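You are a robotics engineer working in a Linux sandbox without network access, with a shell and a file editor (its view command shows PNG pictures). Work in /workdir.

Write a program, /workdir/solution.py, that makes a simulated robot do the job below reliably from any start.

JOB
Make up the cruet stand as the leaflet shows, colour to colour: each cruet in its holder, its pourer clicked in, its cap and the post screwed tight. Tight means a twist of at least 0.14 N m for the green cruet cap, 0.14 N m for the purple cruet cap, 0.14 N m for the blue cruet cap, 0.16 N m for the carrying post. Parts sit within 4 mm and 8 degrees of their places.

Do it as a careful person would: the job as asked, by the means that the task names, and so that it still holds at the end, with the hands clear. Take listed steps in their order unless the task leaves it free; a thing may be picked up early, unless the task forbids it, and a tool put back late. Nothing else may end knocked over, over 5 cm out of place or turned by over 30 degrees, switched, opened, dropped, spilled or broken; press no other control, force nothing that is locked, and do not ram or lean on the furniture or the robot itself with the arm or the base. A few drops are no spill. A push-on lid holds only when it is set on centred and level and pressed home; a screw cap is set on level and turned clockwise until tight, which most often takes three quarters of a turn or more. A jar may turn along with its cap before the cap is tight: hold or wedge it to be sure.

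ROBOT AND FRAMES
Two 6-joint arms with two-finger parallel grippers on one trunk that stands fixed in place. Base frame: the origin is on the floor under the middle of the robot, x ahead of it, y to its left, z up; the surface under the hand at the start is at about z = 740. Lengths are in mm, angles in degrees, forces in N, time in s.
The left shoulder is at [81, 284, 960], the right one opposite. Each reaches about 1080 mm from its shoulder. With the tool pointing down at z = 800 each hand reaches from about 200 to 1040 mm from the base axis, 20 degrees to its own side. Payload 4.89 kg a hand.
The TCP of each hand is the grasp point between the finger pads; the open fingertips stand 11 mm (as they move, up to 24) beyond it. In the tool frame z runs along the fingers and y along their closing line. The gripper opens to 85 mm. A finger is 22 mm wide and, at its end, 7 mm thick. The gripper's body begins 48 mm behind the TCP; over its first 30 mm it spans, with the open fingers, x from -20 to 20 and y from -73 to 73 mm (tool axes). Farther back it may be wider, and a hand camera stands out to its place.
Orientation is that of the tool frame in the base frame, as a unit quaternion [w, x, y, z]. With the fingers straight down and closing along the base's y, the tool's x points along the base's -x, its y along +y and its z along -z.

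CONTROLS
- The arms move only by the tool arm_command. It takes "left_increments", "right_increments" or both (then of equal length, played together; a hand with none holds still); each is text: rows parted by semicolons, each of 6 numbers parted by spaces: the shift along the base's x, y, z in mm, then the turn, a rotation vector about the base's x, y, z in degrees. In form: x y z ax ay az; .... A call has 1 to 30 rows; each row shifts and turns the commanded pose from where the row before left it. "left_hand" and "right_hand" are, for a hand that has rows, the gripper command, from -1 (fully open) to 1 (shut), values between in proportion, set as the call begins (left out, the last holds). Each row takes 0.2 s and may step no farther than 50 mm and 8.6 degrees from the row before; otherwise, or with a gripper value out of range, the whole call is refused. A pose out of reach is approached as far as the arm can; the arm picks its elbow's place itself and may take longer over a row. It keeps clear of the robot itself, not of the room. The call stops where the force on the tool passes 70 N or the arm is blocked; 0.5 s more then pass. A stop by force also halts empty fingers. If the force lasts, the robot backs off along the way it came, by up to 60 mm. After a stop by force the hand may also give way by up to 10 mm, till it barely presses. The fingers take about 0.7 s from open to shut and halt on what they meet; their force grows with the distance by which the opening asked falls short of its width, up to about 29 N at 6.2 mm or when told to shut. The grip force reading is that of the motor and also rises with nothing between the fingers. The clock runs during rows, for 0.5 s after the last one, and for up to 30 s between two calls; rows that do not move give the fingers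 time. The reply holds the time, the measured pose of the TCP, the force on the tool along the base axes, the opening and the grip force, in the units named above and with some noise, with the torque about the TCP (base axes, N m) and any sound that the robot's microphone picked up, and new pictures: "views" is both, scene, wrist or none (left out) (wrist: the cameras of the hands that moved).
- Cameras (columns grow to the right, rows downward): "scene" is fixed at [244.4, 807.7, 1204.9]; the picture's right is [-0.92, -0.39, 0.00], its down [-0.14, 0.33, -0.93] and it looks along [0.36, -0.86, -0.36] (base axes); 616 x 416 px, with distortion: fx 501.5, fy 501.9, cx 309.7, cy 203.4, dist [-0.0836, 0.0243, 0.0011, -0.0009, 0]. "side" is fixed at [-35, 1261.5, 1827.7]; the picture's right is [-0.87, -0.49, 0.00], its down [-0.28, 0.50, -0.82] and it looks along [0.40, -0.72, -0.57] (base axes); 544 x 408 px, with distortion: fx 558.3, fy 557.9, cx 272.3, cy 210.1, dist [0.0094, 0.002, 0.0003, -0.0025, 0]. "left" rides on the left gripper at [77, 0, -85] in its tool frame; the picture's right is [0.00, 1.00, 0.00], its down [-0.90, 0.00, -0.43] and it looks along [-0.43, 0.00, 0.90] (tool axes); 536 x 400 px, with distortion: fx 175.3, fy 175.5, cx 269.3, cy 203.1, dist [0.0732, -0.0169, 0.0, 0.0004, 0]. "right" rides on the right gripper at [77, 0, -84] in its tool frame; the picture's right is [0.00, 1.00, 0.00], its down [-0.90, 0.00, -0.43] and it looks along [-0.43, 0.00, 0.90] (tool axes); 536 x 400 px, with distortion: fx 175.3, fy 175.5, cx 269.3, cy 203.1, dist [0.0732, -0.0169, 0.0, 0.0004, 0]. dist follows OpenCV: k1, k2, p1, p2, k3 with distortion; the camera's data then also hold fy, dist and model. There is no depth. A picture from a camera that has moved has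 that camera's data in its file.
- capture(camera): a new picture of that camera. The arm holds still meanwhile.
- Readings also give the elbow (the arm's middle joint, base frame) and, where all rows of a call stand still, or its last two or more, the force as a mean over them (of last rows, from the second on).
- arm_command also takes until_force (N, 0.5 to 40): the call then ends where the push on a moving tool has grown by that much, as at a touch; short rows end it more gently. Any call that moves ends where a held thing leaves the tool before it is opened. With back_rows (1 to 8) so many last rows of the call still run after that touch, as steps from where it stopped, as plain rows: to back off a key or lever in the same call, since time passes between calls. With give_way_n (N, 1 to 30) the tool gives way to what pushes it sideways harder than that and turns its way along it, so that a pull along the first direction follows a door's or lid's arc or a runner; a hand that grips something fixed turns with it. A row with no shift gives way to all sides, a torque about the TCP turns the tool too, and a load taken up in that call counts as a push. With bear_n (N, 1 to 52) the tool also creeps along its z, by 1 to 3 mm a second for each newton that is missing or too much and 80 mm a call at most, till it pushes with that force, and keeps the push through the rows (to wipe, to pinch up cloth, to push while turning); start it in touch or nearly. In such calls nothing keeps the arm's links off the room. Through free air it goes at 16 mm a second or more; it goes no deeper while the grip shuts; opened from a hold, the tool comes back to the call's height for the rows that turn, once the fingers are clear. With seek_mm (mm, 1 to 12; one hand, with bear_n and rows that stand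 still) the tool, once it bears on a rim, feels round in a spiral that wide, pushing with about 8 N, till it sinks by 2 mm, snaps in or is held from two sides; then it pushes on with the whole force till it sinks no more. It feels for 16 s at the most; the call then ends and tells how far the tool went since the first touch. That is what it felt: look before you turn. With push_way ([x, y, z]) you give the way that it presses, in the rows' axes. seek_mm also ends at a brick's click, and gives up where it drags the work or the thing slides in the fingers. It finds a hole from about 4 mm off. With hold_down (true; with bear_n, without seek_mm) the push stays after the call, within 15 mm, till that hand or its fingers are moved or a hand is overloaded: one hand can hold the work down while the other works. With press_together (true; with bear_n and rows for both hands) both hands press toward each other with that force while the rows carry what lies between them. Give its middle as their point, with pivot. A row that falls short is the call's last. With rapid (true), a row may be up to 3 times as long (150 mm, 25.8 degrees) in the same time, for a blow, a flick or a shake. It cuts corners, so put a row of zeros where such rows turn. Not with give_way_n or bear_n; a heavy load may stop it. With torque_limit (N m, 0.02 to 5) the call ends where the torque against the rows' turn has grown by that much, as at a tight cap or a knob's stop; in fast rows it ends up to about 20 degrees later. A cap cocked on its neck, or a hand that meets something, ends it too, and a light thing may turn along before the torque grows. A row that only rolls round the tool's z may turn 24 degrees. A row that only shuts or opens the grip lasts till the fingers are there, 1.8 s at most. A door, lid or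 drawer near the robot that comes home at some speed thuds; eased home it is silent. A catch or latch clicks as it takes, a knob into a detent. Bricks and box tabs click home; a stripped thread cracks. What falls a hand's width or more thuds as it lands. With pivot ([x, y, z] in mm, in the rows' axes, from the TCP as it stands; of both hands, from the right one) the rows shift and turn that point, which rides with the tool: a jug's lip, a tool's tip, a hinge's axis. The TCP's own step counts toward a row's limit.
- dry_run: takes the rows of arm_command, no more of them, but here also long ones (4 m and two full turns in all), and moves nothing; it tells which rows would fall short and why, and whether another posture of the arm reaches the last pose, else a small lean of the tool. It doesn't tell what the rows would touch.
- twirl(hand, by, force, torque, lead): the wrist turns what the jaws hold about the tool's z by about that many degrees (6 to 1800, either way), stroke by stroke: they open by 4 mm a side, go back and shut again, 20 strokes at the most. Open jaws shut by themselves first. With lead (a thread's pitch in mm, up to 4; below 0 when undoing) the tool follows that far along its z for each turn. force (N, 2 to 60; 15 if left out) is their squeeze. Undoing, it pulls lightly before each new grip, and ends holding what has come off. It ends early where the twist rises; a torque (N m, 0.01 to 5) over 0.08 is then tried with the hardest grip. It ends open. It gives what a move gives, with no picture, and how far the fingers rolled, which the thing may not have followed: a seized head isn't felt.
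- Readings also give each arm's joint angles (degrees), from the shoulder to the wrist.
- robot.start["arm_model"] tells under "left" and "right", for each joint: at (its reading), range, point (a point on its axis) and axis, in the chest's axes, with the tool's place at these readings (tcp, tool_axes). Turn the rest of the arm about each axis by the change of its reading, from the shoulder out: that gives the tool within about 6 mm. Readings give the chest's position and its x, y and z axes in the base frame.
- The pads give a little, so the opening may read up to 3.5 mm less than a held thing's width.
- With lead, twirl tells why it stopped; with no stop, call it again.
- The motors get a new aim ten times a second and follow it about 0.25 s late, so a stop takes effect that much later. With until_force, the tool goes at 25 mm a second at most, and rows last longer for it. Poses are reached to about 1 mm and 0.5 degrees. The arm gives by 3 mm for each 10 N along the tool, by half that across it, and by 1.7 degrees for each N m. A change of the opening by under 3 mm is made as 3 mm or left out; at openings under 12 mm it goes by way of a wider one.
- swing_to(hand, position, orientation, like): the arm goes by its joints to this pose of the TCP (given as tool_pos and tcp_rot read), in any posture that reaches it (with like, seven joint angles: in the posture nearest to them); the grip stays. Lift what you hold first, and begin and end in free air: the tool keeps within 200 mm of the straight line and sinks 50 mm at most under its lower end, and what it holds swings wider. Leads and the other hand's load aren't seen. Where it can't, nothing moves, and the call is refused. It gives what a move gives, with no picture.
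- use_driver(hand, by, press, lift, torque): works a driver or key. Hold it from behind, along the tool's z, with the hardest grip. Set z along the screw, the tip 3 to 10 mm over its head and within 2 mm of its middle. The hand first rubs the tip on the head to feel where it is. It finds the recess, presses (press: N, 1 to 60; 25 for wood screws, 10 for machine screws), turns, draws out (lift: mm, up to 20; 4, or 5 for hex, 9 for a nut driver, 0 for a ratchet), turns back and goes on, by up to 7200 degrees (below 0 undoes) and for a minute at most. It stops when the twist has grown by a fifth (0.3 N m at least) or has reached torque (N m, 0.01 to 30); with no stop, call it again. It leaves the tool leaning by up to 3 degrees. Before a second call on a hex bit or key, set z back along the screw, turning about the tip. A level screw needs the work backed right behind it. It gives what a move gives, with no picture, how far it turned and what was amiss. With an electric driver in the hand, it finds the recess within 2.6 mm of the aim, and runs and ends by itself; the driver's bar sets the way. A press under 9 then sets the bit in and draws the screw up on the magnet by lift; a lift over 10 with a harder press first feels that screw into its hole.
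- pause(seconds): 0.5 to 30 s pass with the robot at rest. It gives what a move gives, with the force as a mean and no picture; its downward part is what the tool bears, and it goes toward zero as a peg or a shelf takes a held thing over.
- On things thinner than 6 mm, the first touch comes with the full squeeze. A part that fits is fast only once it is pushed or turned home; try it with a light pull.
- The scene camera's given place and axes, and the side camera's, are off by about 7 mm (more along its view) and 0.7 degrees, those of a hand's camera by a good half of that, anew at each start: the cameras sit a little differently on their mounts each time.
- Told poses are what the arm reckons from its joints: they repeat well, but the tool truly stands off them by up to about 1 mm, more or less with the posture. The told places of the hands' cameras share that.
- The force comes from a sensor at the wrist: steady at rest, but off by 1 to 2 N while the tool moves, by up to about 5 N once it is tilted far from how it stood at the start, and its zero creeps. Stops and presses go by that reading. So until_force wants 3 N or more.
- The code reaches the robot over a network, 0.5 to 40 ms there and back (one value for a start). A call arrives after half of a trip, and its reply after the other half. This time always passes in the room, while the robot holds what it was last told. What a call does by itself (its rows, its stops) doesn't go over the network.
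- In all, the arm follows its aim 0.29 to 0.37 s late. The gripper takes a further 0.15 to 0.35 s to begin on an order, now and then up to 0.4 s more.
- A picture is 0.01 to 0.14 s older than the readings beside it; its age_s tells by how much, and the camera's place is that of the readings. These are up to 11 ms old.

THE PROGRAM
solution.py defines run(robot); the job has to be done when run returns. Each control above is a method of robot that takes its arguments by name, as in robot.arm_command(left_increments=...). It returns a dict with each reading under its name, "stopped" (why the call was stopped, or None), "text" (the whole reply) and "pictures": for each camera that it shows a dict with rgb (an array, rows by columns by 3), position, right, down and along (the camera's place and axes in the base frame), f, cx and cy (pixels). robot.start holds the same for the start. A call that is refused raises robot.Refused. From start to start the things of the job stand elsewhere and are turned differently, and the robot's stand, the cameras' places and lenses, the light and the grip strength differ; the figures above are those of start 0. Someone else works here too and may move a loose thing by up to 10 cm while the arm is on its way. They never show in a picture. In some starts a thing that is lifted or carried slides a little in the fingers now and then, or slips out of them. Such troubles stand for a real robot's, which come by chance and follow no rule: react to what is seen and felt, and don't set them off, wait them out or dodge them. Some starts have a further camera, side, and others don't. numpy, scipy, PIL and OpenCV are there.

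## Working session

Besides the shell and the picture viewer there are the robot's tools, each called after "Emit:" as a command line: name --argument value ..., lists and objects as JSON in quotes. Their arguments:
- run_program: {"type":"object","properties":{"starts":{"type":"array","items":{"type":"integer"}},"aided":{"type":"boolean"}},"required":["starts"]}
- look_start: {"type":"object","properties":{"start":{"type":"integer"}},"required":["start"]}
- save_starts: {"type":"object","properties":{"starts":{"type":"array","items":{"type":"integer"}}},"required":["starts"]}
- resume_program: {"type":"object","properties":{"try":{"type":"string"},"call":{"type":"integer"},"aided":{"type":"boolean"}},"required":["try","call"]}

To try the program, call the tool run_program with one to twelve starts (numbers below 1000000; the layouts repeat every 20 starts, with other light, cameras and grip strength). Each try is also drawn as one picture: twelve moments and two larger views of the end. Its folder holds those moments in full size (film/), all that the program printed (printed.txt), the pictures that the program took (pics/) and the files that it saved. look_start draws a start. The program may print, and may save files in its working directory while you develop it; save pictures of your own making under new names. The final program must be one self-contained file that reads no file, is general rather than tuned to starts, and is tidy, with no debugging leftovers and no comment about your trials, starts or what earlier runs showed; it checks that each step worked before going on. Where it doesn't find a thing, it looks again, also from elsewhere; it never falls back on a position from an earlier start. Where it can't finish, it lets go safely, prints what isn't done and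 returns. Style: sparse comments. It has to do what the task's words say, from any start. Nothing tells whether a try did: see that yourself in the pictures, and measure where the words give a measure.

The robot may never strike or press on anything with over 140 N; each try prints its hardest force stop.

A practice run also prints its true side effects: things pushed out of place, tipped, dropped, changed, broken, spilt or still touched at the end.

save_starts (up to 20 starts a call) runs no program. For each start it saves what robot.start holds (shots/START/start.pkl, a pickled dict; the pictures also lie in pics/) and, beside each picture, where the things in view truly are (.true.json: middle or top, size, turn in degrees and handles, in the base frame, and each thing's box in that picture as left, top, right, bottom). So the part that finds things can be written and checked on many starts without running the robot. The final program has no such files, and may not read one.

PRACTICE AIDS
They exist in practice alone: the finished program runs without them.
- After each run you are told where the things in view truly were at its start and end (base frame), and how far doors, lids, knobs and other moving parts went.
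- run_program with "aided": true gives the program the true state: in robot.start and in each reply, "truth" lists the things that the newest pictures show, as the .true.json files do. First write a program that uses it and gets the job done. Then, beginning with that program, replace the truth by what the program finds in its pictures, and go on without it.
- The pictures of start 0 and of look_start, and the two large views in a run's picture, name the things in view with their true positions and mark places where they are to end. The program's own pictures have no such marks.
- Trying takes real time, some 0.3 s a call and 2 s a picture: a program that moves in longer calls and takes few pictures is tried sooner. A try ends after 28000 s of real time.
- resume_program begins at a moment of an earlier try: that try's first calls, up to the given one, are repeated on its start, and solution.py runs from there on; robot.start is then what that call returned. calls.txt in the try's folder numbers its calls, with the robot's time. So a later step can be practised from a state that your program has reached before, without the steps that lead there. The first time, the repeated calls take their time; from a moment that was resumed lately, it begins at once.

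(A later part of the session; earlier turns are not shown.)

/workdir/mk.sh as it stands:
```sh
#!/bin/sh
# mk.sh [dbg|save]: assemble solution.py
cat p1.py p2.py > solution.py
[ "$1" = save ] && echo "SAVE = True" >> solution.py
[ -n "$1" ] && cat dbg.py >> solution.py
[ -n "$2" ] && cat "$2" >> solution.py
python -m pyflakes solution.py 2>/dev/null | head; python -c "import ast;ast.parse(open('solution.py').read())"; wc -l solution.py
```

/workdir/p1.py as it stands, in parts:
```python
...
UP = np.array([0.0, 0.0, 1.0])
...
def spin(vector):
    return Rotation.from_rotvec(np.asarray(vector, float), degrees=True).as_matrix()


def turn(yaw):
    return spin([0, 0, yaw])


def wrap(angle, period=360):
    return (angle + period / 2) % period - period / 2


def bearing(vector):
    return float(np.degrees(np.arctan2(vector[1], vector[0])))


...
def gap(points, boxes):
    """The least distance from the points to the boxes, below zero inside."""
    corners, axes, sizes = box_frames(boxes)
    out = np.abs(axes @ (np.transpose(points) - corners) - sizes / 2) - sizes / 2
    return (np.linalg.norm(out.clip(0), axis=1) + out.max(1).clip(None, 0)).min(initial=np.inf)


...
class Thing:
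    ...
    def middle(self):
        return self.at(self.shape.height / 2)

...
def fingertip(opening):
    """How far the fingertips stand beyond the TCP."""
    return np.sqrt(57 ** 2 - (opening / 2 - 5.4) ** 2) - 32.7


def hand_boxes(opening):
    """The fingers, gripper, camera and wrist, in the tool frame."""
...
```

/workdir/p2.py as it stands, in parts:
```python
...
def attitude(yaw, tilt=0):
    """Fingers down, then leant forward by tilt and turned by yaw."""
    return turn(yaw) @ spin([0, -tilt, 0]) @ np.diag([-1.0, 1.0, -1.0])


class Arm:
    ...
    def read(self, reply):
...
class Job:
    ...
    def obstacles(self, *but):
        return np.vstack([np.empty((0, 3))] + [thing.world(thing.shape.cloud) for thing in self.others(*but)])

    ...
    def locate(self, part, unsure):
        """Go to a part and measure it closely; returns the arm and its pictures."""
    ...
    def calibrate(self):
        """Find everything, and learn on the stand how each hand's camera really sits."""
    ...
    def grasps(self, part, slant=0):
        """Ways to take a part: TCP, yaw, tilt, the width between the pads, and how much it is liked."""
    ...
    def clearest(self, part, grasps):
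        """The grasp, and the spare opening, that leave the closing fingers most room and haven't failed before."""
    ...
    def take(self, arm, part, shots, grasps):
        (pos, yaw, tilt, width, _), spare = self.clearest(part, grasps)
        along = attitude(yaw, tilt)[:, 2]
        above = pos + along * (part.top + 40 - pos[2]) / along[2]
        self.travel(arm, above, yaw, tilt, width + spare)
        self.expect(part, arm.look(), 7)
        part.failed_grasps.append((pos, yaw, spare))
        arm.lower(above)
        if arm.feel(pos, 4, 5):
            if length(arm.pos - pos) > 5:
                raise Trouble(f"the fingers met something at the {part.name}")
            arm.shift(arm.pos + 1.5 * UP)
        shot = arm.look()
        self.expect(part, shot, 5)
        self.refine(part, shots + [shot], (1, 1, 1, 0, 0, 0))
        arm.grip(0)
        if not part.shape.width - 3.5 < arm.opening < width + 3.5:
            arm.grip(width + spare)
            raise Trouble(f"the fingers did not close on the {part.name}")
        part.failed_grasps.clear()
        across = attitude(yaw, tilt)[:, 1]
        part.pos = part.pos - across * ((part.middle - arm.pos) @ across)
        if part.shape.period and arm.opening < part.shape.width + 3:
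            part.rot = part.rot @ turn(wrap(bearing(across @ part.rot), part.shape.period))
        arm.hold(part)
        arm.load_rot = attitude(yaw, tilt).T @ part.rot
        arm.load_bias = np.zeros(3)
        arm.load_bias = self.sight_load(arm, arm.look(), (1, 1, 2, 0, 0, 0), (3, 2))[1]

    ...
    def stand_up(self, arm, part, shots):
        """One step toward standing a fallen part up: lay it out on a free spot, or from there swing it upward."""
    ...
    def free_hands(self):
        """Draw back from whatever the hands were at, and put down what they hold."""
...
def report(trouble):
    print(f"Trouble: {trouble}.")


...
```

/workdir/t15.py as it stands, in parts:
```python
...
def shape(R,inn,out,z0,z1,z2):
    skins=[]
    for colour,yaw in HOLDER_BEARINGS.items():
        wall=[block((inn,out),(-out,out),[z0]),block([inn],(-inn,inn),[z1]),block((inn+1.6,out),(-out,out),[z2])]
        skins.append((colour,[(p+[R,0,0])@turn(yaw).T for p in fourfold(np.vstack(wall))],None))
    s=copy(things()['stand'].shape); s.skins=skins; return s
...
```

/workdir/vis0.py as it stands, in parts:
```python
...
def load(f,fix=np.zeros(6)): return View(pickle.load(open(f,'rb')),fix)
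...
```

```bash
cd /workdir && ls runs/022_start308/pics | grep png | tr '\n' ' ' | cut -c1-2500; echo; grep -nE "capture|twirl" runs/022_start308/calls.txt | awk '{print $1,$2,$4}' | cut -d: -f2 | tr '\n' ';' | cut -c1-3000
```

```text
000_left.png 000_right.png 000_scene.png 000_side.png 006_left.png 010_left.png 016_right.png 020_right.png 024_right.png 028_right.png 031_right.png 034_right.png 041_left.png 045_left.png 048_left.png 051_left.png 055_left.png 059_left.png 062_left.png 065_left.png 067_left.png 071_left.png 078_left.png 082_left.png 084_left.png 087_left.png 091_left.png 093_left.png 096_left.png 099_left.png 107_left.png 110_left.png 112_left.png 116_left.png 119_left.png 121_left.png 124_left.png 127_left.png 134_left.png 137_left.png 144_right.png 146_right.png 149_right.png 153_right.png 156_right.png 158_right.png 160_right.png 164_right.png 181_right.png 185_right.png 188_right.png 191_right.png 195_right.png 197_right.png 199_right.png 202_right.png 221_right.png 224_right.png 227_right.png 231_right.png 234_right.png 236_right.png 238_right.png 248_right.png 251_right.png 255_right.png 257_right.png 259_right.png 261_right.png 272_right.png 275_right.png 278_right.png 280_right.png 282_right.png 286_right.png 303_right.png 306_right.png 309_right.png 312_right.png 315_right.png 317_right.png 320_right.png 323_right.png 349_right.png 352_right.png 356_right.png 359_right.png 362_right.png 364_right.png 366_right.png 369_right.png 399_right.png 402_right.png 406_right.png 409_right.png 412_right.png 414_right.png 416_right.png 419_right.png 455_right.png 458_right.png 464_left.png 466_left.png 469_left.png 472_left.png 475_left.png 477_left.png 479_left.png 485_left.png 487_left.png 489_left.png 492_left.png 496_left.png 498_left.png 500_left.png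 504_left.png 520_left.png 523_left.png 

5 9.7 capture;8 13.8 capture;13 20.7 capture;16 24.7 capture;19 32.5 capture;22 40.7 capture;24 46.5 capture;27 51.4 capture;32 65.1 capture;35 73.3 capture;37 79.1 capture;40 83.9 capture;43 93.2 capture;46 96.2 capture;49 99.6 capture;51 103.7 capture;53 106.0 capture;56 111.2 capture;62 121.6 capture;65 124.6 capture;67 127.6 capture;70 130.7 capture;73 134.0 capture;75 138.2 capture;77 140.4 capture;80 147.7 capture;86 158.8 capture;89 161.9 capture;91 164.3 capture;94 167.4 capture;97 170.1 capture;99 174.2 capture;101 176.5 capture;104 181.1 capture;110 191.5 capture;113 194.5 capture;118 209.2 capture;120 211.0 capture;123 218.8 capture;126 221.9 capture;129 224.7 capture;131 227.2 capture;133 228.8 capture;136 234.9 capture;152 258.9 capture;155 261.9 capture;158 269.9 capture;161 272.9 capture;164 276.0 capture;166 278.5 capture;168 280.1 capture;171 285.4 capture;188 311.1 capture;191 314.2 capture;194 322.8 capture;197 325.8 capture;200 331.9 capture;202 334.4 capture;204 336.0 capture;213 352.8 capture;216 355.9 capture;219 361.4 capture;221 364.4 capture;223 366.6 capture;225 368.2 capture;235 387.4 capture;238 390.4 capture;241 393.4 capture;243 395.9 capture;245 398.2 capture;248 404.9 capture;264 429.3 capture;267 432.3 capture;270 437.9 capture;273 442.1 capture;276 444.8 capture;278 447.5 capture;280 449.8 capture;283 454.8 capture;286 492.6 twirl;287 532.6 twirl;307 556.0 capture;310 559.0 capture;313 566.4 capture;316 569.4 capture;319 571.9 capture;321 574.7 capture;323 576.0 capture;326 582.9 capture;329 620.8 twirl;330 661.6 twirl;354 689.4 capture;357 692.4 capture;360 700.6 capture;363 703.6 capture;366 706.8 capture;368 709.5 capture;370 711.8 capture;373 718.1 capture;376 756.7 twirl;377 796.1 twirl;407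 829.9 capture;410 833.0 capture;415 847.1 capture;417 848.8 capture;420 853.2 capture;423 856.3 capture;426 859.1 capture;428 862.0 capture;430 864.2 capture;436 872.0 capture;438 875.5 capture;440 881.5 capture;443 886.3 capture;446 888.8 capture;448 891.8 capture;450 893.8 capture;454 903.9 capture;457 930.1 twirl;458 961.2 twirl;459 991.9 twirl;460 1031.2 twirl;468 1044.3 capture;471 1047.4 capture;
```

View /workdir/runs/022_start309/film.png

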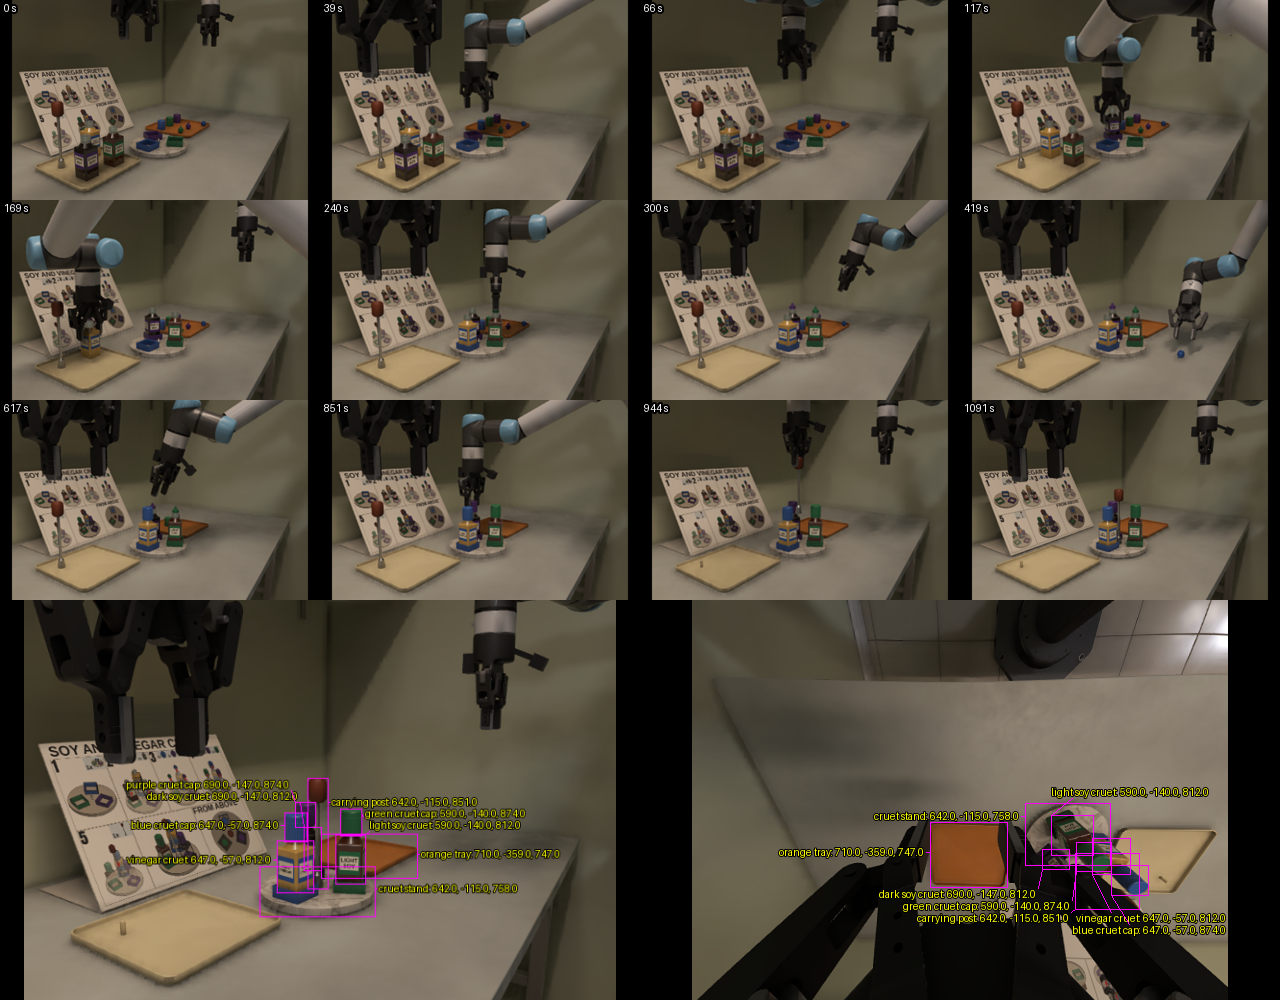

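```bash
cd /workdir && ls runs/022_start309/pics | grep png | tr '\n' ' ' | cut -c700-1500; echo; python - <<'E'
import cv2,numpy as np
def tile(run,names,out):
    ims=[]
    for n in names:
        im=cv2.imread(f'runs/{run}/pics/{n}.png')[120:400,118:418]
        im=cv2.resize(im,None,fx=1.4,fy=1.4,interpolation=cv2.INTER_CUBIC); cv2.putText(im,n,(4,16),0,0.55,(0,255,255),1); ims.append(im)
    rows=[np.hstack(ims[i:i+3]) for i in range(0,len(ims),3)]
    cv2.imwrite(out,np.vstack(rows))
tile('022_start308',['303_right','306_right','479_left','485_left','487_left','492_left'],'v/a308.png')
E
```

```text
_right.png 192_right.png 194_right.png 198_right.png 216_right.png 219_right.png 223_right.png 226_right.png 229_right.png 235_right.png 237_right.png 239_right.png 243_right.png 246_right.png 251_right.png 253_right.png 256_right.png 259_right.png 262_right.png 267_right.png 270_right.png 272_right.png 275_right.png 278_right.png 281_right.png 283_right.png 292_right.png 295_right.png 299_right.png 301_right.png 303_right.png 305_right.png 316_right.png 319_right.png 322_right.png 324_right.png 326_right.png 329_right.png 346_right.png 349_right.png 352_right.png 356_right.png 359_right.png 361_right.png 363_right.png 366_right.png 402_right.png 405_right.png 408_right.png 411_right.png 414_right.png 416_right.png 418_right.png 421_right.png 451_right.png 454_right.png 457_right.png 461_ri
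```

View /workdir/v/a308.png

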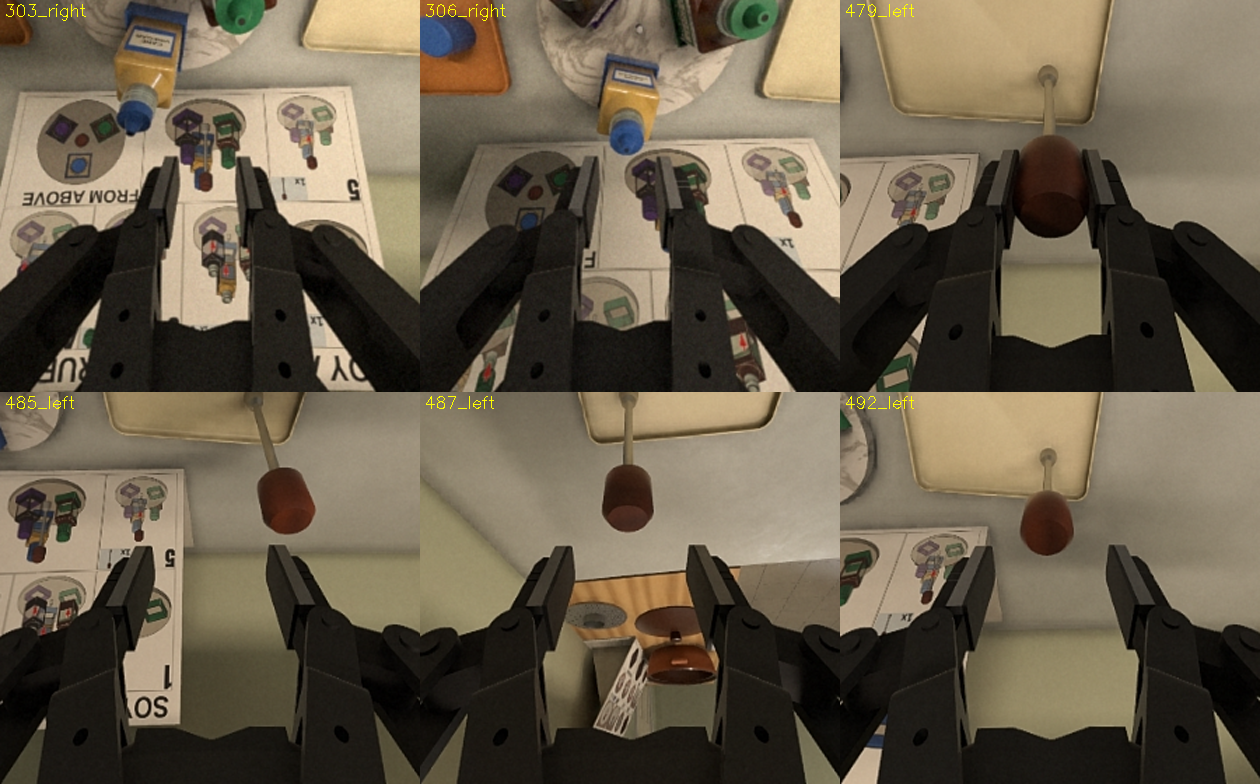

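```bash
cd /workdir && python - <<'E'
import cv2,numpy as np
def tile(run,names,out):
    ims=[]
    for n in names:
        im=cv2.imread(f'runs/{run}/pics/{n}.png')[110:330,148:388]
        im=cv2.resize(im,None,fx=1.5,fy=1.5,interpolation=cv2.INTER_CUBIC); cv2.putText(im,n,(4,16),0,0.55,(0,255,255),1); ims.append(im)
    rows=[np.hstack(ims[i:i+4]) for i in range(0,len(ims),4)]
    cv2.imwrite(out,np.vstack(rows))
tile('022_start309',[f'{n}_right' for n in (226,229,243,246,259,262,275,278,281,283,292,295)],'v/a309.png')
E
```

```text
(no output)
```

View /workdir/v/a309.png

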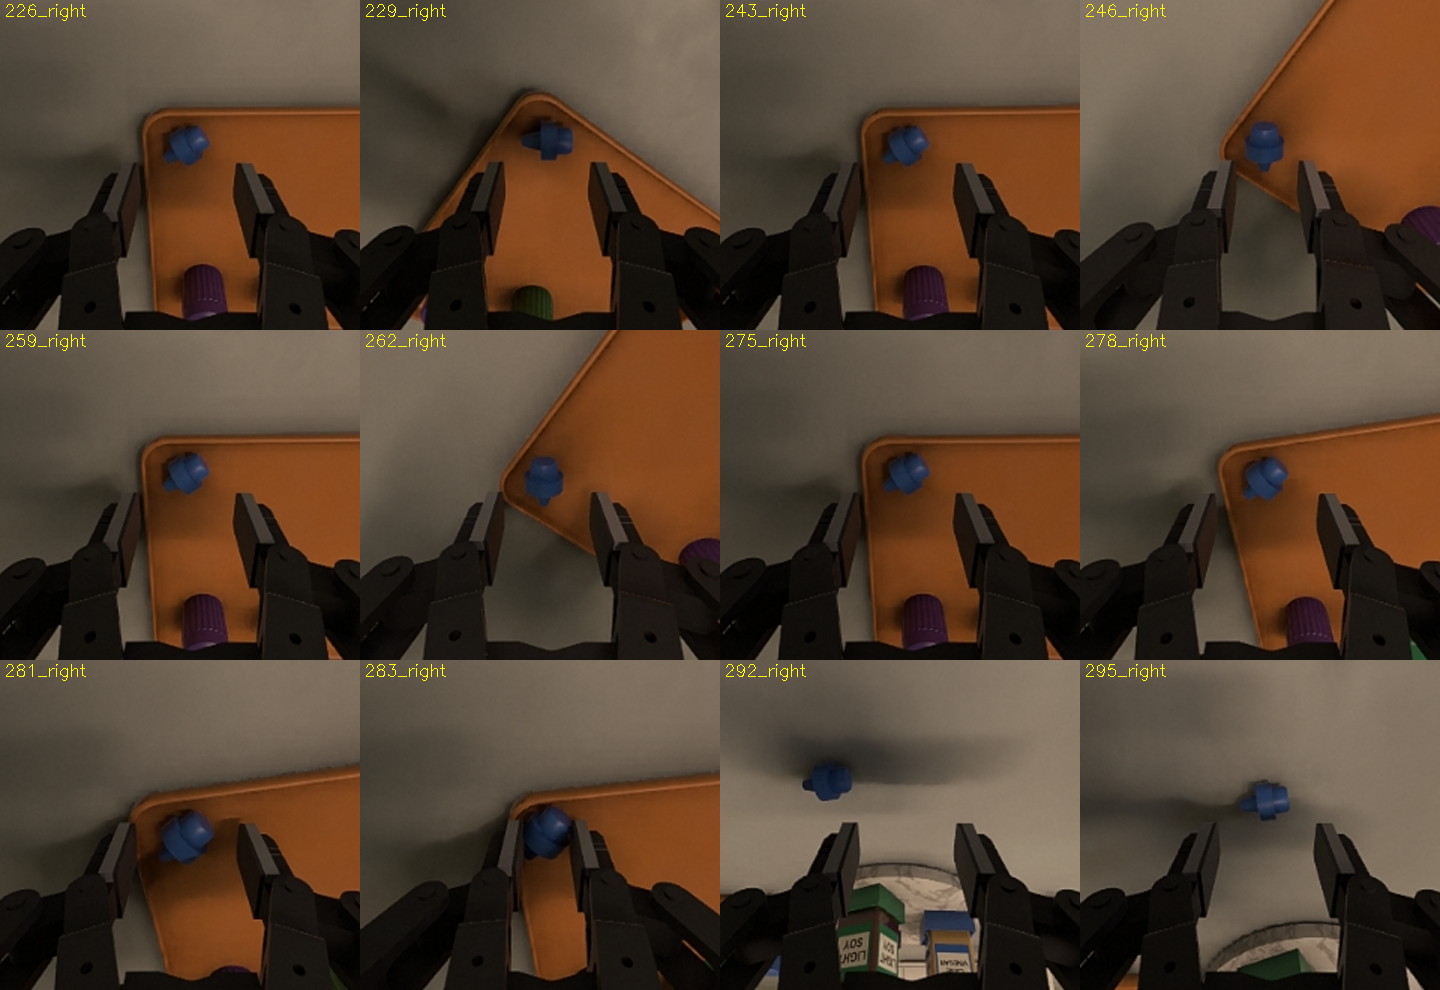

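```bash
cd /workdir && cp solution.py final_022.py && cp p1.py p1_022.py && cp p2.py p2_022.py && cat > v/stop1.py <<'E'

# ======== stop after the pourers
_mount1 = Job.mount
def _mount2(self, part):
    if part in self.caps or part is self.post: return
    _mount1(self, part)
Job.mount = _mount2
E
./mk.sh save v/stop1.py; for r in runs/018_start209 runs/016_start169 runs/015_start149; do grep -hE "tray|took blue pourer|TROUBLE" $r/log.txt | cut -c1-150; echo; done
```

```text
1348 solution.py
  77.9     search orange tray [1, 2, 3, 4, 5, 8, 9, 12] q 0.76 err [1.  0.3 0. ] tilt 0/0 cpu 0.1
  77.9     search cream tray [1, 2, 3, 4, 5, 8, 9, 12] q 0.44 err [1.  5.8 0. ] tilt 0/0 cpu 0.1
  90.9       fit cream tray [13, 14] q 0.49 moved [-0.6 -4.8  0. ] rot [0.  0.  0.5] err [0.5 1.1 0. ] tilt 0/0
 124.8       fit cream tray [21, 22] q 0.37 moved [ 0.8 -3.   0. ] rot [0.  0.  0.5] err [ 1.3 -2.   0. ] tilt 0/0
 157.5       fit cream tray [29, 30] q 0.39 moved [ 1.1 -0.8  0. ] rot [ 0.   0.  -0.8] err [ 2.3 -2.8  0. ] tilt 0/0
 209.5       fit orange tray [39, 40] q 0.68 moved [-1.  -0.6  0. ] rot [ 0.   0.  -0.4] err [ 0.  -0.3  0. ] tilt 0/0
 255.7       fit orange tray [47, 48] q 0.72 moved [0.6 0.6 0. ] rot [0.  0.  0.5] err [0.7 0.3 0. ] tilt 0/0
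 305.0       fit orange tray [55, 56] q 0.84 moved [0.5 0.6 0. ] rot [ 0.   0.  -0.4] err [1.1 0.9 0. ] tilt 0/0
 312.3   took blue pourer right yaw 36 tilt 0 w 28.9 load [ 6.8 14.5 14.3] call 202
 342.2   took blue pourer right yaw 91 tilt 40 w 22.4 load [-9.3 -0.  28. ] call 221
 372.2   took blue pourer right yaw 0 tilt 0 w 22.8 load [ 1.3 -0.1 33.1] call 243
 412.9       fit orange tray [74, 75] q 0.62 moved [-0.7  0.1  0. ] rot [ 0.   0.  -0.5] err [0.4 1.  0. ] tilt 0/0
 531.2       fit orange tray [82, 83] q 0.73 moved [ 0.1 -0.2  0. ] rot [0.  0.  0.6] err [0.5 0.8 0. ] tilt 0/0
 648.2       fit orange tray [90, 91] q 0.56 moved [-0.5  0.5  0. ] rot [0.  0.  0.5] err [-0.1  1.3  0. ] tilt 0/0
 779.4       fit cream tray [100, 101] q 0.50 moved [-1.1  6.3  0. ] rot [0. 0. 0.] err [1.2 3.5 0. ] tilt 0/0

  84.2     search orange tray [1, 2, 3, 4, 5, 8, 9, 12] q 0.75 alt 0.37 err [ 0.7 -0.5  0. ] tilt 0/0 cpu 0.1
  84.2     search cream tray [1, 2, 3, 4, 5, 8, 9, 12] q 0.44 alt 0.20 err [1.  2.6 0. ] tilt 0/0 cpu 0.1
  96.5       fit cream tray [13, 14] q 0.46 moved [ 0.5 -4.1  0. ] rot [0.  0.  0.9] err [ 1.4 -1.5  0. ] tilt 0/0
 132.2       fit cream tray [21, 22] q 0.55 moved [0.3 0.5 0. ] rot [ 0.   0.  -0.3] err [ 1.8 -1.   0. ] tilt 0/0
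 166.4       fit cream tray [29, 30] q 0.43 moved [0.  0.5 0. ] rot [0.  0.  0.1] err [ 1.8 -0.5  0. ] tilt 0/0
 215.6       fit orange tray [37, 38] q 0.70 moved [-0.1 -0.4  0. ] rot [ 0.   0.  -0.1] err [ 0.6 -0.9  0. ] tilt 0/0
 271.4       fit orange tray [47, 48] q 0.72 moved [0.1 0.3 0. ] rot [0.  0.  0.2] err [ 0.7 -0.5  0. ] tilt 0/0
 323.2       fit orange tray [55, 56] q 0.79 moved [-0.2  0.5  0. ] rot [ 0.   0.  -0.2] err [ 0.6 -0.1  0. ] tilt 0/0
 334.2    TRUTH orange tray [705.0, -365.0, 747.0] -> [711.0, -363.0, 747.0] 0
 334.2   took blue pourer right yaw -99 tilt 0 w 24.8 load [  9.1 -10.3  23. ] call 203
 367.0   took blue pourer right yaw 80 tilt 40 w 22.4 load [-9.1 -0.  28.5] call 221
 398.1   took blue pourer right yaw 0 tilt 0 w 22.4 load [ 0.9 -0.1 34. ] call 243
 442.7       fit orange tray [74, 75] q 0.63 moved [4.8 1.7 0. ] rot [0.  0.  1.2] err [-0.6 -0.4  0. ] tilt 0/0
 563.5       fit orange tray [82, 83] q 0.63 moved [0.6 0.1 0. ] rot [0.  0.  0.6] err [ 0.  -0.3  0. ] tilt 0/0
 690.5       fit orange tray [90, 91] q 0.70 moved [-0.3  0.2  0. ] rot [0.  0.  0.1] err [-0.3 -0.1  0. ] tilt 0/0
 819.9       fit cream tray [98, 99] q 0.42 moved [-0.7  2.6  0. ] rot [ 0.   0.  -0.4] err [1.2 2.1 0. ] tilt 0/0

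  77.7     search orange tray [1, 2, 3, 4, 5, 8, 9, 12] q 0.75 alt 0.38 err [ 0.4 -1.4  0. ] tilt 0/0 cpu 0.1
  77.7     search cream tray [1, 2, 3, 4, 5, 8, 9, 12] q 0.46 alt 0.12 err [2.4 2.7 0. ] tilt 0/0 cpu 0.1
  88.3       fit cream tray [13, 14] q 0.40 moved [-0.8 -3.2  0. ] rot [0.  0.  0.2] err [ 1.6 -0.5  0. ] tilt 0/0
 175.2       fit cream tray [29, 30] q 0.41 moved [-7.5 -0.3  0. ] rot [ 0.  0. -1.] err [-5.9 -0.7  0. ] tilt 0/0
 222.5       fit orange tray [37, 38] q 0.65 moved [ 0.6 -0.4  0. ] rot [ 0.   0.  -0.2] err [ 1.  -1.9  0. ] tilt 0/0
 235.9 TROUBLE the blue cap left the fingers call 140
 256.1       fit orange tray [46, 47] q 0.80 moved [ 0.  -0.4  0. ] rot [ 0.   0.  -0.2] err [ 1.  -2.2  0. ] tilt 0/0
 271.7 TROUBLE the green pourer left the fingers call 170
 336.0       fit orange tray [59, 60] q 0.69 moved [0.1 1.1 0. ] rot [0.  0.  0.5] err [ 1.1 -1.1  0. ] tilt 0/0
 351.0 TROUBLE the green cap left the fingers call 217
 372.4       fit orange tray [68, 69] q 0.77 moved [ 0.2 -0.7  0. ] rot [ 0.   0.  -0.1] err [ 1.3 -1.8  0. ] tilt 0/0
 389.6 TROUBLE the purple pourer left the fingers call 247
 411.8       fit orange tray [77, 78] q 0.79 moved [-0.5  1.1  0. ] rot [0.  0.  0.1] err [ 0.8 -0.7  0. ] tilt 0/0
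 427.0 TROUBLE the purple cap left the fingers call 276
 457.6       fit cream tray [86, 87] q 0.32 moved [4.  1.3 0. ] rot [ 0.   0.  -1.5] err [-1.9  0.6  0. ] tilt 0/0
 473.3 TROUBLE the post left the fingers call 309
 513.7       fit cream tray [95, 96] q 0.36 moved [1.6 1.9 0. ] rot [0. 0. 2.] err [-0.3  2.5  0. ] tilt 0/0
 530.2 TROUBLE the purple cruet left the fingers call 344
```

Emit:
run_program --starts '[309]' --aided true

```text
start 309: the program ran to its end; ended at 442 s after 276 calls; force stops 0; side effects: none; picture: runs/023_start309/film.png
truly, at the start (base frame, mm): cruet stand middle [642.0, -115.0, 758.0], turned -4.0 degrees; light soy cruet middle [672.0, 77.0, 800.0], turned -90.0 degrees; dark soy cruet middle [672.0, 177.0, 800.0], turned -90.0 degrees; vinegar cruet middle [772.0, 77.0, 800.0], turned -90.0 degrees; green pourer middle [655.0, -297.0, 758.0], turned 90.0 degrees; green cruet cap middle [750.0, -365.0, 764.0], turned 90.0 degrees; purple pourer middle [655.0, -365.0, 758.0], turned 90.0 degrees; purple cruet cap middle [750.0, -433.0, 764.0], turned 90.0 degrees; blue pourer middle [619.0, -447.0, 755.0], turned 126.0 degrees; blue cruet cap middle [750.0, -297.0, 764.0], turned 90.0 degrees; carrying post middle [777.0, 182.0, 839.0], turned 90.0 degrees; orange tray middle [705.0, -365.0, 747.0], turned -90.0 degrees; cream tray middle [722.0, 127.0, 752.0], turned -90.0 degrees
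truly, at the end (base frame, mm): cruet stand middle [642.0, -115.0, 758.0], turned -4.0 degrees; light soy cruet middle [591.0, -139.0, 812.0], turned -64.0 degrees; dark soy cruet middle [692.0, -147.0, 812.0], turned -124.0 degrees; vinegar cruet middle [647.0, -56.0, 812.0], turned -93.0 degrees; green pourer middle [591.0, -139.0, 875.0], turned 120.0 degrees; green cruet cap middle [750.0, -365.0, 764.0], turned 90.0 degrees; purple pourer middle [692.0, -147.0, 875.0], turned 61.0 degrees; purple cruet cap middle [750.0, -433.0, 764.0], turned 90.0 degrees; blue pourer middle [647.0, -56.0, 875.0], turned -80.0 degrees; blue cruet cap middle [750.0, -297.0, 764.0], turned 90.0 degrees; carrying post middle [777.0, 182.0, 839.0], turned 90.0 degrees; orange tray middle [705.0, -365.0, 747.0], turned -90.0 degrees
Not done: post, blue cap, green cap, purple cap
```

```bash
cd /workdir && grep -E "tray" runs/023_start309/log.txt | cut -c1-150; awk '/MOUNT blue pourer/{f=1} f' runs/023_start309/log.txt | cut -c1-170 | head -30; cat t28.py | head -60; cat off2.py
```

```text
  81.3     search orange tray [1, 2, 3, 4, 5, 8, 9, 12] q 0.76 err [ 2.2 -0.6  0. ] tilt 0/0 cpu 0.1
  81.3     search cream tray [1, 2, 3, 4, 5, 8, 9, 12] q 0.51 err [3.5 4.9 0. ] tilt 0/0 cpu 0.1
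  94.4       fit cream tray [13, 14] q 0.46 moved [-0.5 -4.5  0. ] rot [0.  0.  0.1] err [2.9 0.4 0. ] tilt 0/0
 129.5       fit cream tray [21, 22] q 0.37 moved [-0.5 -0.3  0. ] rot [ 0.   0.  -0.1] err [2.4 0.1 0. ] tilt 0/0
 162.9       fit cream tray [29, 30] q 0.41 moved [0.7 1.7 0. ] rot [0. 0. 0.] err [3.1 1.8 0. ] tilt 0/0
 216.8       fit orange tray [39, 40] q 0.68 moved [-1.3 -1.   0. ] rot [ 0.   0.  -0.2] err [ 1.  -1.6  0. ] tilt 0/0
 258.7       fit orange tray [47, 48] q 0.72 moved [0.1 1.1 0. ] rot [0.  0.  0.4] err [ 1.1 -0.5  0. ] tilt 0/0
 326.9       fit orange tray [57, 58, 59, 60] q 0.54 moved [-0.1  0.6  0. ] rot [0.  0.  0.2] err [1.  0.1 0. ] tilt 0/0
 298.3 MOUNT blue pourer call 188
 308.0    TRUTH blue pourer [621.0, -446.0, 755.0] -> [638.0, -444.0, 756.0] 90
 309.3    TRUTH blue pourer [638.0, -444.0, 756.0] -> [678.0, -441.0, 756.0] 90
 309.3     search blue pourer [55, 56] q 0.72 err [ 0.8  0.3 -0.9] tilt 89/90 cpu 0.5
 326.9     search blue pourer [57, 58, 59, 60] q 0.73 err [ 0.9  0.3 -0.8] tilt 89/90 cpu 6.3
 326.9       fit green cap [57, 58, 59, 60] q 0.65 moved [ 0.9 -0.6 -0.8] rot [0. 0. 0.] err [ 1.1 -0.1 -1. ] tilt 0/0
 326.9       fit purple cap [57, 58, 59, 60] q 0.72 moved [-0.4  0.3  0.2] rot [0. 0. 0.] err [ 0.1  0.4 -0.2] tilt 0/0
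 326.9       fit orange tray [57, 58, 59, 60] q 0.54 moved [-0.1  0.6  0. ] rot [0.  0.  0.2] err [1.  0.1 0. ] tilt 0/0
 336.8       fit blue pourer [61] q 0.93 moved [-0.1  0.3  0.2] rot [0. 0. 0.] err [ 0.8  0.5 -0.6] tilt 89/90
 339.3   feel False at [ 676.3 -436.3  771. ] from goal [ 1.2  0.7 -0.3] F [-0.3 -0.7  0.2]
 339.3       fit blue pourer [62] q 0.87 moved [-0.5  0.6  0.7] rot [0. 0. 0.] err [ 0.4  0.8 -0.1] tilt 89/90
 339.3       fit blue pourer [57, 58, 59, 60, 62] q 0.75 moved [-0.   0.1  0.2] rot [0. 0. 0.] err [ 0.8  0.4 -0.7] tilt 89/90
 341.4       fit-held blue pourer [63] q 0.81 moved [0.3 0.6 0.7] rot [0. 0. 0.] err [-0.1 -0.1 -1.3] tilt 89/90
 341.4   took blue pourer right yaw -45 tilt 0 w 22.8 load [ 9.6 -0.1 15.7] call 211
 351.1   feel False at [ 434.3 -146.1  774.7] from goal [0.7 0.3 0.2] F [-0.5 -0.8  0.2]
 352.8   feel True at [ 434.3 -145.9  766.9] from goal [ 0.7  0.5 60.4] F [-0.3 -0.7  0. ]
 363.6     search blue pourer [64, 65] q 0.83 err [-0.6  1.1  0.1] tilt 89/90 cpu 0.4
 369.1       fit blue pourer [66] q 0.81 moved [ 0.7 -2.1 -1.1] rot [0. 0. 0.] err [ 0.1 -1.  -1. ] tilt 89/90
 372.1   feel False at [ 432.5 -162.1  767.7] from goal [-0.9  0.1  0.6] F [-0.2 -0.2 -1.3]
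 372.1       fit blue pourer [67] q 0.72 moved [ 0.7 -1.9 -1.4] rot [0. 0. 0.] err [ 0.1 -0.8 -1.3] tilt 89/90
 372.1       fit blue pourer [64, 65, 67] q 0.76 moved [ 0.8 -0.1 -1.5] rot [0. 0. 0.] err [ 0.2  1.  -1.4] tilt 89/90
 374.2       fit-held blue pourer [68] q 0.00 moved [0. 0. 0.] rot [0. 0. 0.] err [ 0.5  1.  -1.4] tilt 89/90
 374.2   took blue pourer right yaw 90 tilt 40 w 22.8 load [-8.8  0.2 29.5] call 230
 375.7       fit-held blue pourer [69] q 0.89 moved [0.3 0.  0.1] rot [0. 0. 0.] err [ 0.9  0.4 -1.6] tilt 90/90
 375.7       fit-held blue pourer [69] q 0.89 moved [ 0.3 -0.   0.1] rot [0. 0. 0.] err [ 0.9  0.4 -1.6] tilt 90/90
 375.7       fit-held blue pourer [69] q 0.89 moved [0.3 0.  0.2] rot [-0.   0.2 -0. ] err [ 0.9  0.4 -1.6] tilt 89/90
 384.1   feel False at [ 432.9 -132.1  773.2] from goal [-0.8  0.7  0.2] F [ 0.1 -0.8  0.7]
 385.8   feel True at [ 433.1 -131.7  764.7] from goal [-0.6  1.1 59.7] F [ 0.2 -0.6  0.1]
 397.4     search blue pourer [70, 71] q 0.84 err [ 0.9  1.  -0.4] tilt 0/0 cpu 0.4
 400.0       fit blue pourer [72] q 0.80 moved [-0.3 -0.1  0.1] rot [0. 0. 0.] err [ 0.5  0.9 -0.2] tilt 0/0
# offline planning test on saved world states
import pickle,glob,sys,re,time,numpy as np
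exec(open('p1.py').read()+open('p2.py').read())
np.set_printoptions(precision=0,suppress=True,linewidth=200)
class R: start=pickle.load(open('shots/164/start.pkl','rb'))
def fake(self,rows,opening=None,**o):
    self.pos,self.rot=self.aim,self.aim_rot
    if opening is not None: self.opening=opening
    self.top=max(self.top,self.pos[2]); self.margin=min(self.margin,self.ceiling(self.pos,self.rot)-self.pos[2])
    if self.load: self.load.pos, self.load.rot = self.pos + self.rot @ self.load_pos, self.rot @ self.load_rot
    return 'until_force' not in o or True
Arm.play=fake
def state(run,n):
    d=pickle.load(open(f'{run}/s{n:03d}.pkl','rb')); j=Job(R); N={t.name:t for t in [j.stand,*j.parts,*j.trays]}
    for k,(p,r) in d['world'].items(): N[k].pos,N[k].rot=p,r
    a=j.arms[d['side']=='right']; a.pos,a.rot,a.opening=d['hand']; a.yaw=wrap(bearing(a.rot[:,1])-90); ahead,_,up=a.rot[:,2]@turn(a.yaw); a.aim,a.aim_rot,a.tilt=a.pos,a.rot,bearing([-up,ahead]); a.top=0; a.margin=999
    return j,a,N,d
if __name__=='__main__':
  seen=set()
  for run in sorted(glob.glob('runs/01[1246]_*'))[::-1]:
    lay=int(run.split('start')[1])%20
    if lay in seen: continue
    L=open(run+'/log.txt').read(); out='%2d'%lay; ok=False
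    for m in re.finditer(r'fit-held (.*?) \[(\d+)\].*\n.*took .* tilt 0 w',L):
        j,a,N,d=state(run,int(m.group(2))); p=N[m.group(1)]
        if p.lean>45: continue
        a.hold(p); t0=time.process_time()
        holder = bearing(p.base.rot[:, 0]) + p.yaw
        yaws = wrap(holder + np.arange(0, 360, 90)) if p.shape.period else [a.yaw, *range(-90, 91, 30)]
        try:
            pos,yaw,tilt=j.setting(a,p.place+p.proud*UP,yaws); j.travel(a,pos,yaw,tilt)
            if a.margin<25 or p.name=='post': out+=' | %s %s top %d margin %d cpu %.1f'%(p.name,a.side[0],a.top,a.margin,time.process_time()-t0)
        except Trouble as t: out+=' | %s FAIL'%p.name
        ok|=p.name=='post'
    if ok: seen.add(lay); print(out,flush=True)
from off import *
from copy import copy
def sshot(run,n):
    d=pickle.load(open(f'runs/{run}/s{n:03d}.pkl','rb')); d['rgb']=cv2.imdecode(d['rgb'],1)
    cam=Camera.__new__(Camera); cam.white,cam.error=d['cam']
    p,R,w=d['hand']; W=world(d)
    s=Shot(d,cam,[b@np.array(R).T+p for b in hand_boxes(w)[:-1]],W[d['load']] if d['load'] else None); s.d=d; s.n=n; s.T={t['name']:t for t in d.get('truth') or []}; return s
_TH=things()
def world(d):
    W={k:copy(v) for k,v in _TH.items()}
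    for k,(p,r) in d['world'].items(): W[k].pos,W[k].rot=p,r
    return W
```

```bash
cd /workdir && ls shots | tr '\n' ' '; echo; cat > t34.py <<'E'
import glob,json,os
exec(open('t28.py').read().split("if __name__")[0])
lay={}
for f in sorted(glob.glob('shots/*/pics/*.true.json')+glob.glob('shots/*/*.true.json')):
    n=int(f.split('/')[1]); T=json.load(open(f)); T=T if isinstance(T,list) else T.get('things',T)
    for t in T: lay.setdefault(n%20,{}).setdefault(t['name'],t)
if __name__=='__main__': print(lay[9]['blue pourer'], lay[9]['orange tray'])
E
python t34.py
```

```text
0 1 10 11 12 13 14 15 16 164 17 18 19 2 3 4 5 6 7 8 9 
{'name': 'blue pourer', 'centre': [620.0, -447.0, 755.0], 'size': [23.0, 23.0, 29.0], 'yaw': 126.0, 'tilt': 90, 'foot_top_z': [744.0, 767.0], 'box': [87, 198, 100, 207]} {'name': 'orange tray', 'centre': [705.0, -365.0, 747.0], 'size': [220.0, 220.0, 14.0], 'yaw': -90.0, 'tilt': 0, 'foot_top_z': [740.0, 754.0], 'box': [81, 193, 180, 258]}
```

```bash
cd /workdir && cat > t35.py <<'E'
exec(open('t34.py').read().split("if __name__=='__main__'")[0])
np.set_printoptions(precision=1,suppress=True,linewidth=200)
NM={'blue cruet': 'vinegar cruet', 'green cruet': 'light soy cruet', 'purple cruet': 'dark soy cruet', 'stand': 'cruet stand', 'post': 'carrying post'}
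def job(L):
    j=Job(R)
    for t in [j.stand,*j.caps,*j.trays,j.pourers[0]]:
        r=lay[L].get(NM.get(t.name,t.name.replace(' cap',' cruet cap')))
        if r is None: continue
        t.rot=turn(r['yaw']+180)@spin([0,r['tilt'],0]); t.pos=np.array(r['centre'])-t.rot[:,2]*t.shape.height/2
    return j
def room(j,p,g,spare):
    pos,yaw,tilt,width,_=g; b=hand_boxes(width+spare); b[0][[0,1,4,5],1]*=-1
    return gap((j.obstacles(p)-pos)@attitude(yaw,tilt),b)
if __name__=='__main__':
  for L in range(20):
    j=job(L); p=j.pourers[0]
    if p.pos is None: print(L,'?'); continue
    out='%2d %s lean %d'%(L,p.middle,p.lean)
    for k in range(3 if L==9 else 1):
        g,s=j.clearest(p,j.grasps(p)); out+=' | yaw %.0f skew %.0f w %.1f spare %d room %.1f tip %.1f'%(g[1],wrap(g[1]-bearing(p.rot[:,2]),180),g[3],s,room(j,p,g,s),g[0][2]-fingertip(g[3])); p.failed_grasps.append((g[0],g[1],s))
    print(out)
E
OMP_NUM_THREADS=1 timeout 500 python t35.py
```

```text
 0 [ 559. -314.  751.] lean 89 | yaw -54 skew 0 w 22.8 spare 20 room 11.9 tip 743.1
 1 [ 563. -286.  755.] lean 89 | yaw 5 skew 75 w 31.3 spare 20 room 7.7 tip 747.1
 2 [ 578. -347.  755.] lean 89 | yaw 4 skew 60 w 31.5 spare 20 room 7.1 tip 747.1
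 3 [ 541. -349.  755.] lean 89 | yaw 90 skew -60 w 31.5 spare 20 room 6.5 tip 747.1
 4 [ 501. -296.  751.] lean 89 | yaw -22 skew -0 w 22.8 spare 20 room 117.9 tip 743.1
 5 [ 697. -342.  755.] lean 89 | yaw -61 skew 0 w 22.8 spare 20 room 7.1 tip 747.1
 6 [ 548. -304.  755.] lean 89 | yaw 52 skew 0 w 22.8 spare 13 room 3.1 tip 747.1
 7 [ 465. -434.  751.] lean 89 | yaw -23 skew 0 w 22.8 spare 20 room 11.9 tip 743.1
 8 [ 668. -447.  751.] lean 89 | yaw 67 skew -90 w 29.0 spare 20 room 6.5 tip 743.1
 9 [ 620. -447.  755.] lean 89 | yaw 36 skew -90 w 29.0 spare 8 room 2.4 tip 747.1 | yaw 36 skew -90 w 29.0 spare 8 room 2.4 tip 747.1 | yaw -54 skew 0 w 22.8 spare 8 room -0.2 tip 747.1
10 [ 657. -392.  755.] lean 89 | yaw -80 skew -90 w 29.0 spare 20 room 7.1 tip 747.1
11 [ 500. -362.  751.] lean 89 | yaw -47 skew 0 w 22.8 spare 20 room 15.1 tip 743.1
12 [ 466. -378.  751.] lean 89 | yaw 6 skew 90 w 29.0 spare 20 room 8.4 tip 743.1
13 [ 627. -320.  751.] lean 89 | yaw -25 skew -0 w 22.8 spare 13 room 5.7 tip 743.1
14 [ 604. -263.  751.] lean 89 | yaw 36 skew 0 w 22.8 spare 20 room 14.0 tip 743.1
15 [ 527. -316.  755.] lean 89 | yaw 55 skew 0 w 22.8 spare 20 room 4.0 tip 747.1
16 [ 564. -313.  751.] lean 89 | yaw 88 skew 0 w 22.8 spare 20 room 51.9 tip 743.1
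17 [ 619. -358.  751.] lean 89 | yaw 89 skew -0 w 22.8 spare 20 room 25.8 tip 743.1
18 [ 456. -276.  751.] lean 89 | yaw -11 skew -0 w 22.8 spare 20 room 25.5 tip 743.1
19 [ 477. -362.  751.] lean 89 | yaw -85 skew 0 w 22.8 spare 20 room 30.7 tip 743.1
```

```bash
cd /workdir && sed -i 's/            if length(arm.pos - pos) > 5:/            if length(arm.pos - pos) > 8.5:/' p2.py && diff p2.py p2_022.py; cat > v/shallow.py <<'E'

# ======== shallow grip test: only stand the blue pourer up
_grasps1 = Job.grasps
def _grasps2(self, part, slant=0):
    G = _grasps1(self, part, slant)
    if part.lean > 45 and not slant:
        corner = part.middle[1] < -430 and 600 < part.middle[0] < 640 and part.middle[2] > 753
        if corner: return [g for g in G if abs(wrap(g[1] - bearing(part.rot[:, 2]), 180)) < 1]
        return [(g[0] + 9.5 * UP, *g[1:]) for g in G]
    return G
Job.grasps = _grasps2
def _assemble(self):
    self.calibrate(); p = self.pourers[0]; unsure = False
    for _ in range(4):
        try:
            arm, shots = self.locate(p, unsure); unsure = False
            if p.lean < 45: break
            self.stand_up(arm, p, shots)
        except Trouble as t:
            report(t); unsure = True; self.free_hands()
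Job.assemble = _assemble
E
./mk.sh save v/shallow.py
```

```text
462c462
<             if length(arm.pos - pos) > 8.5:
---
>             if length(arm.pos - pos) > 5:
1362 solution.py
```

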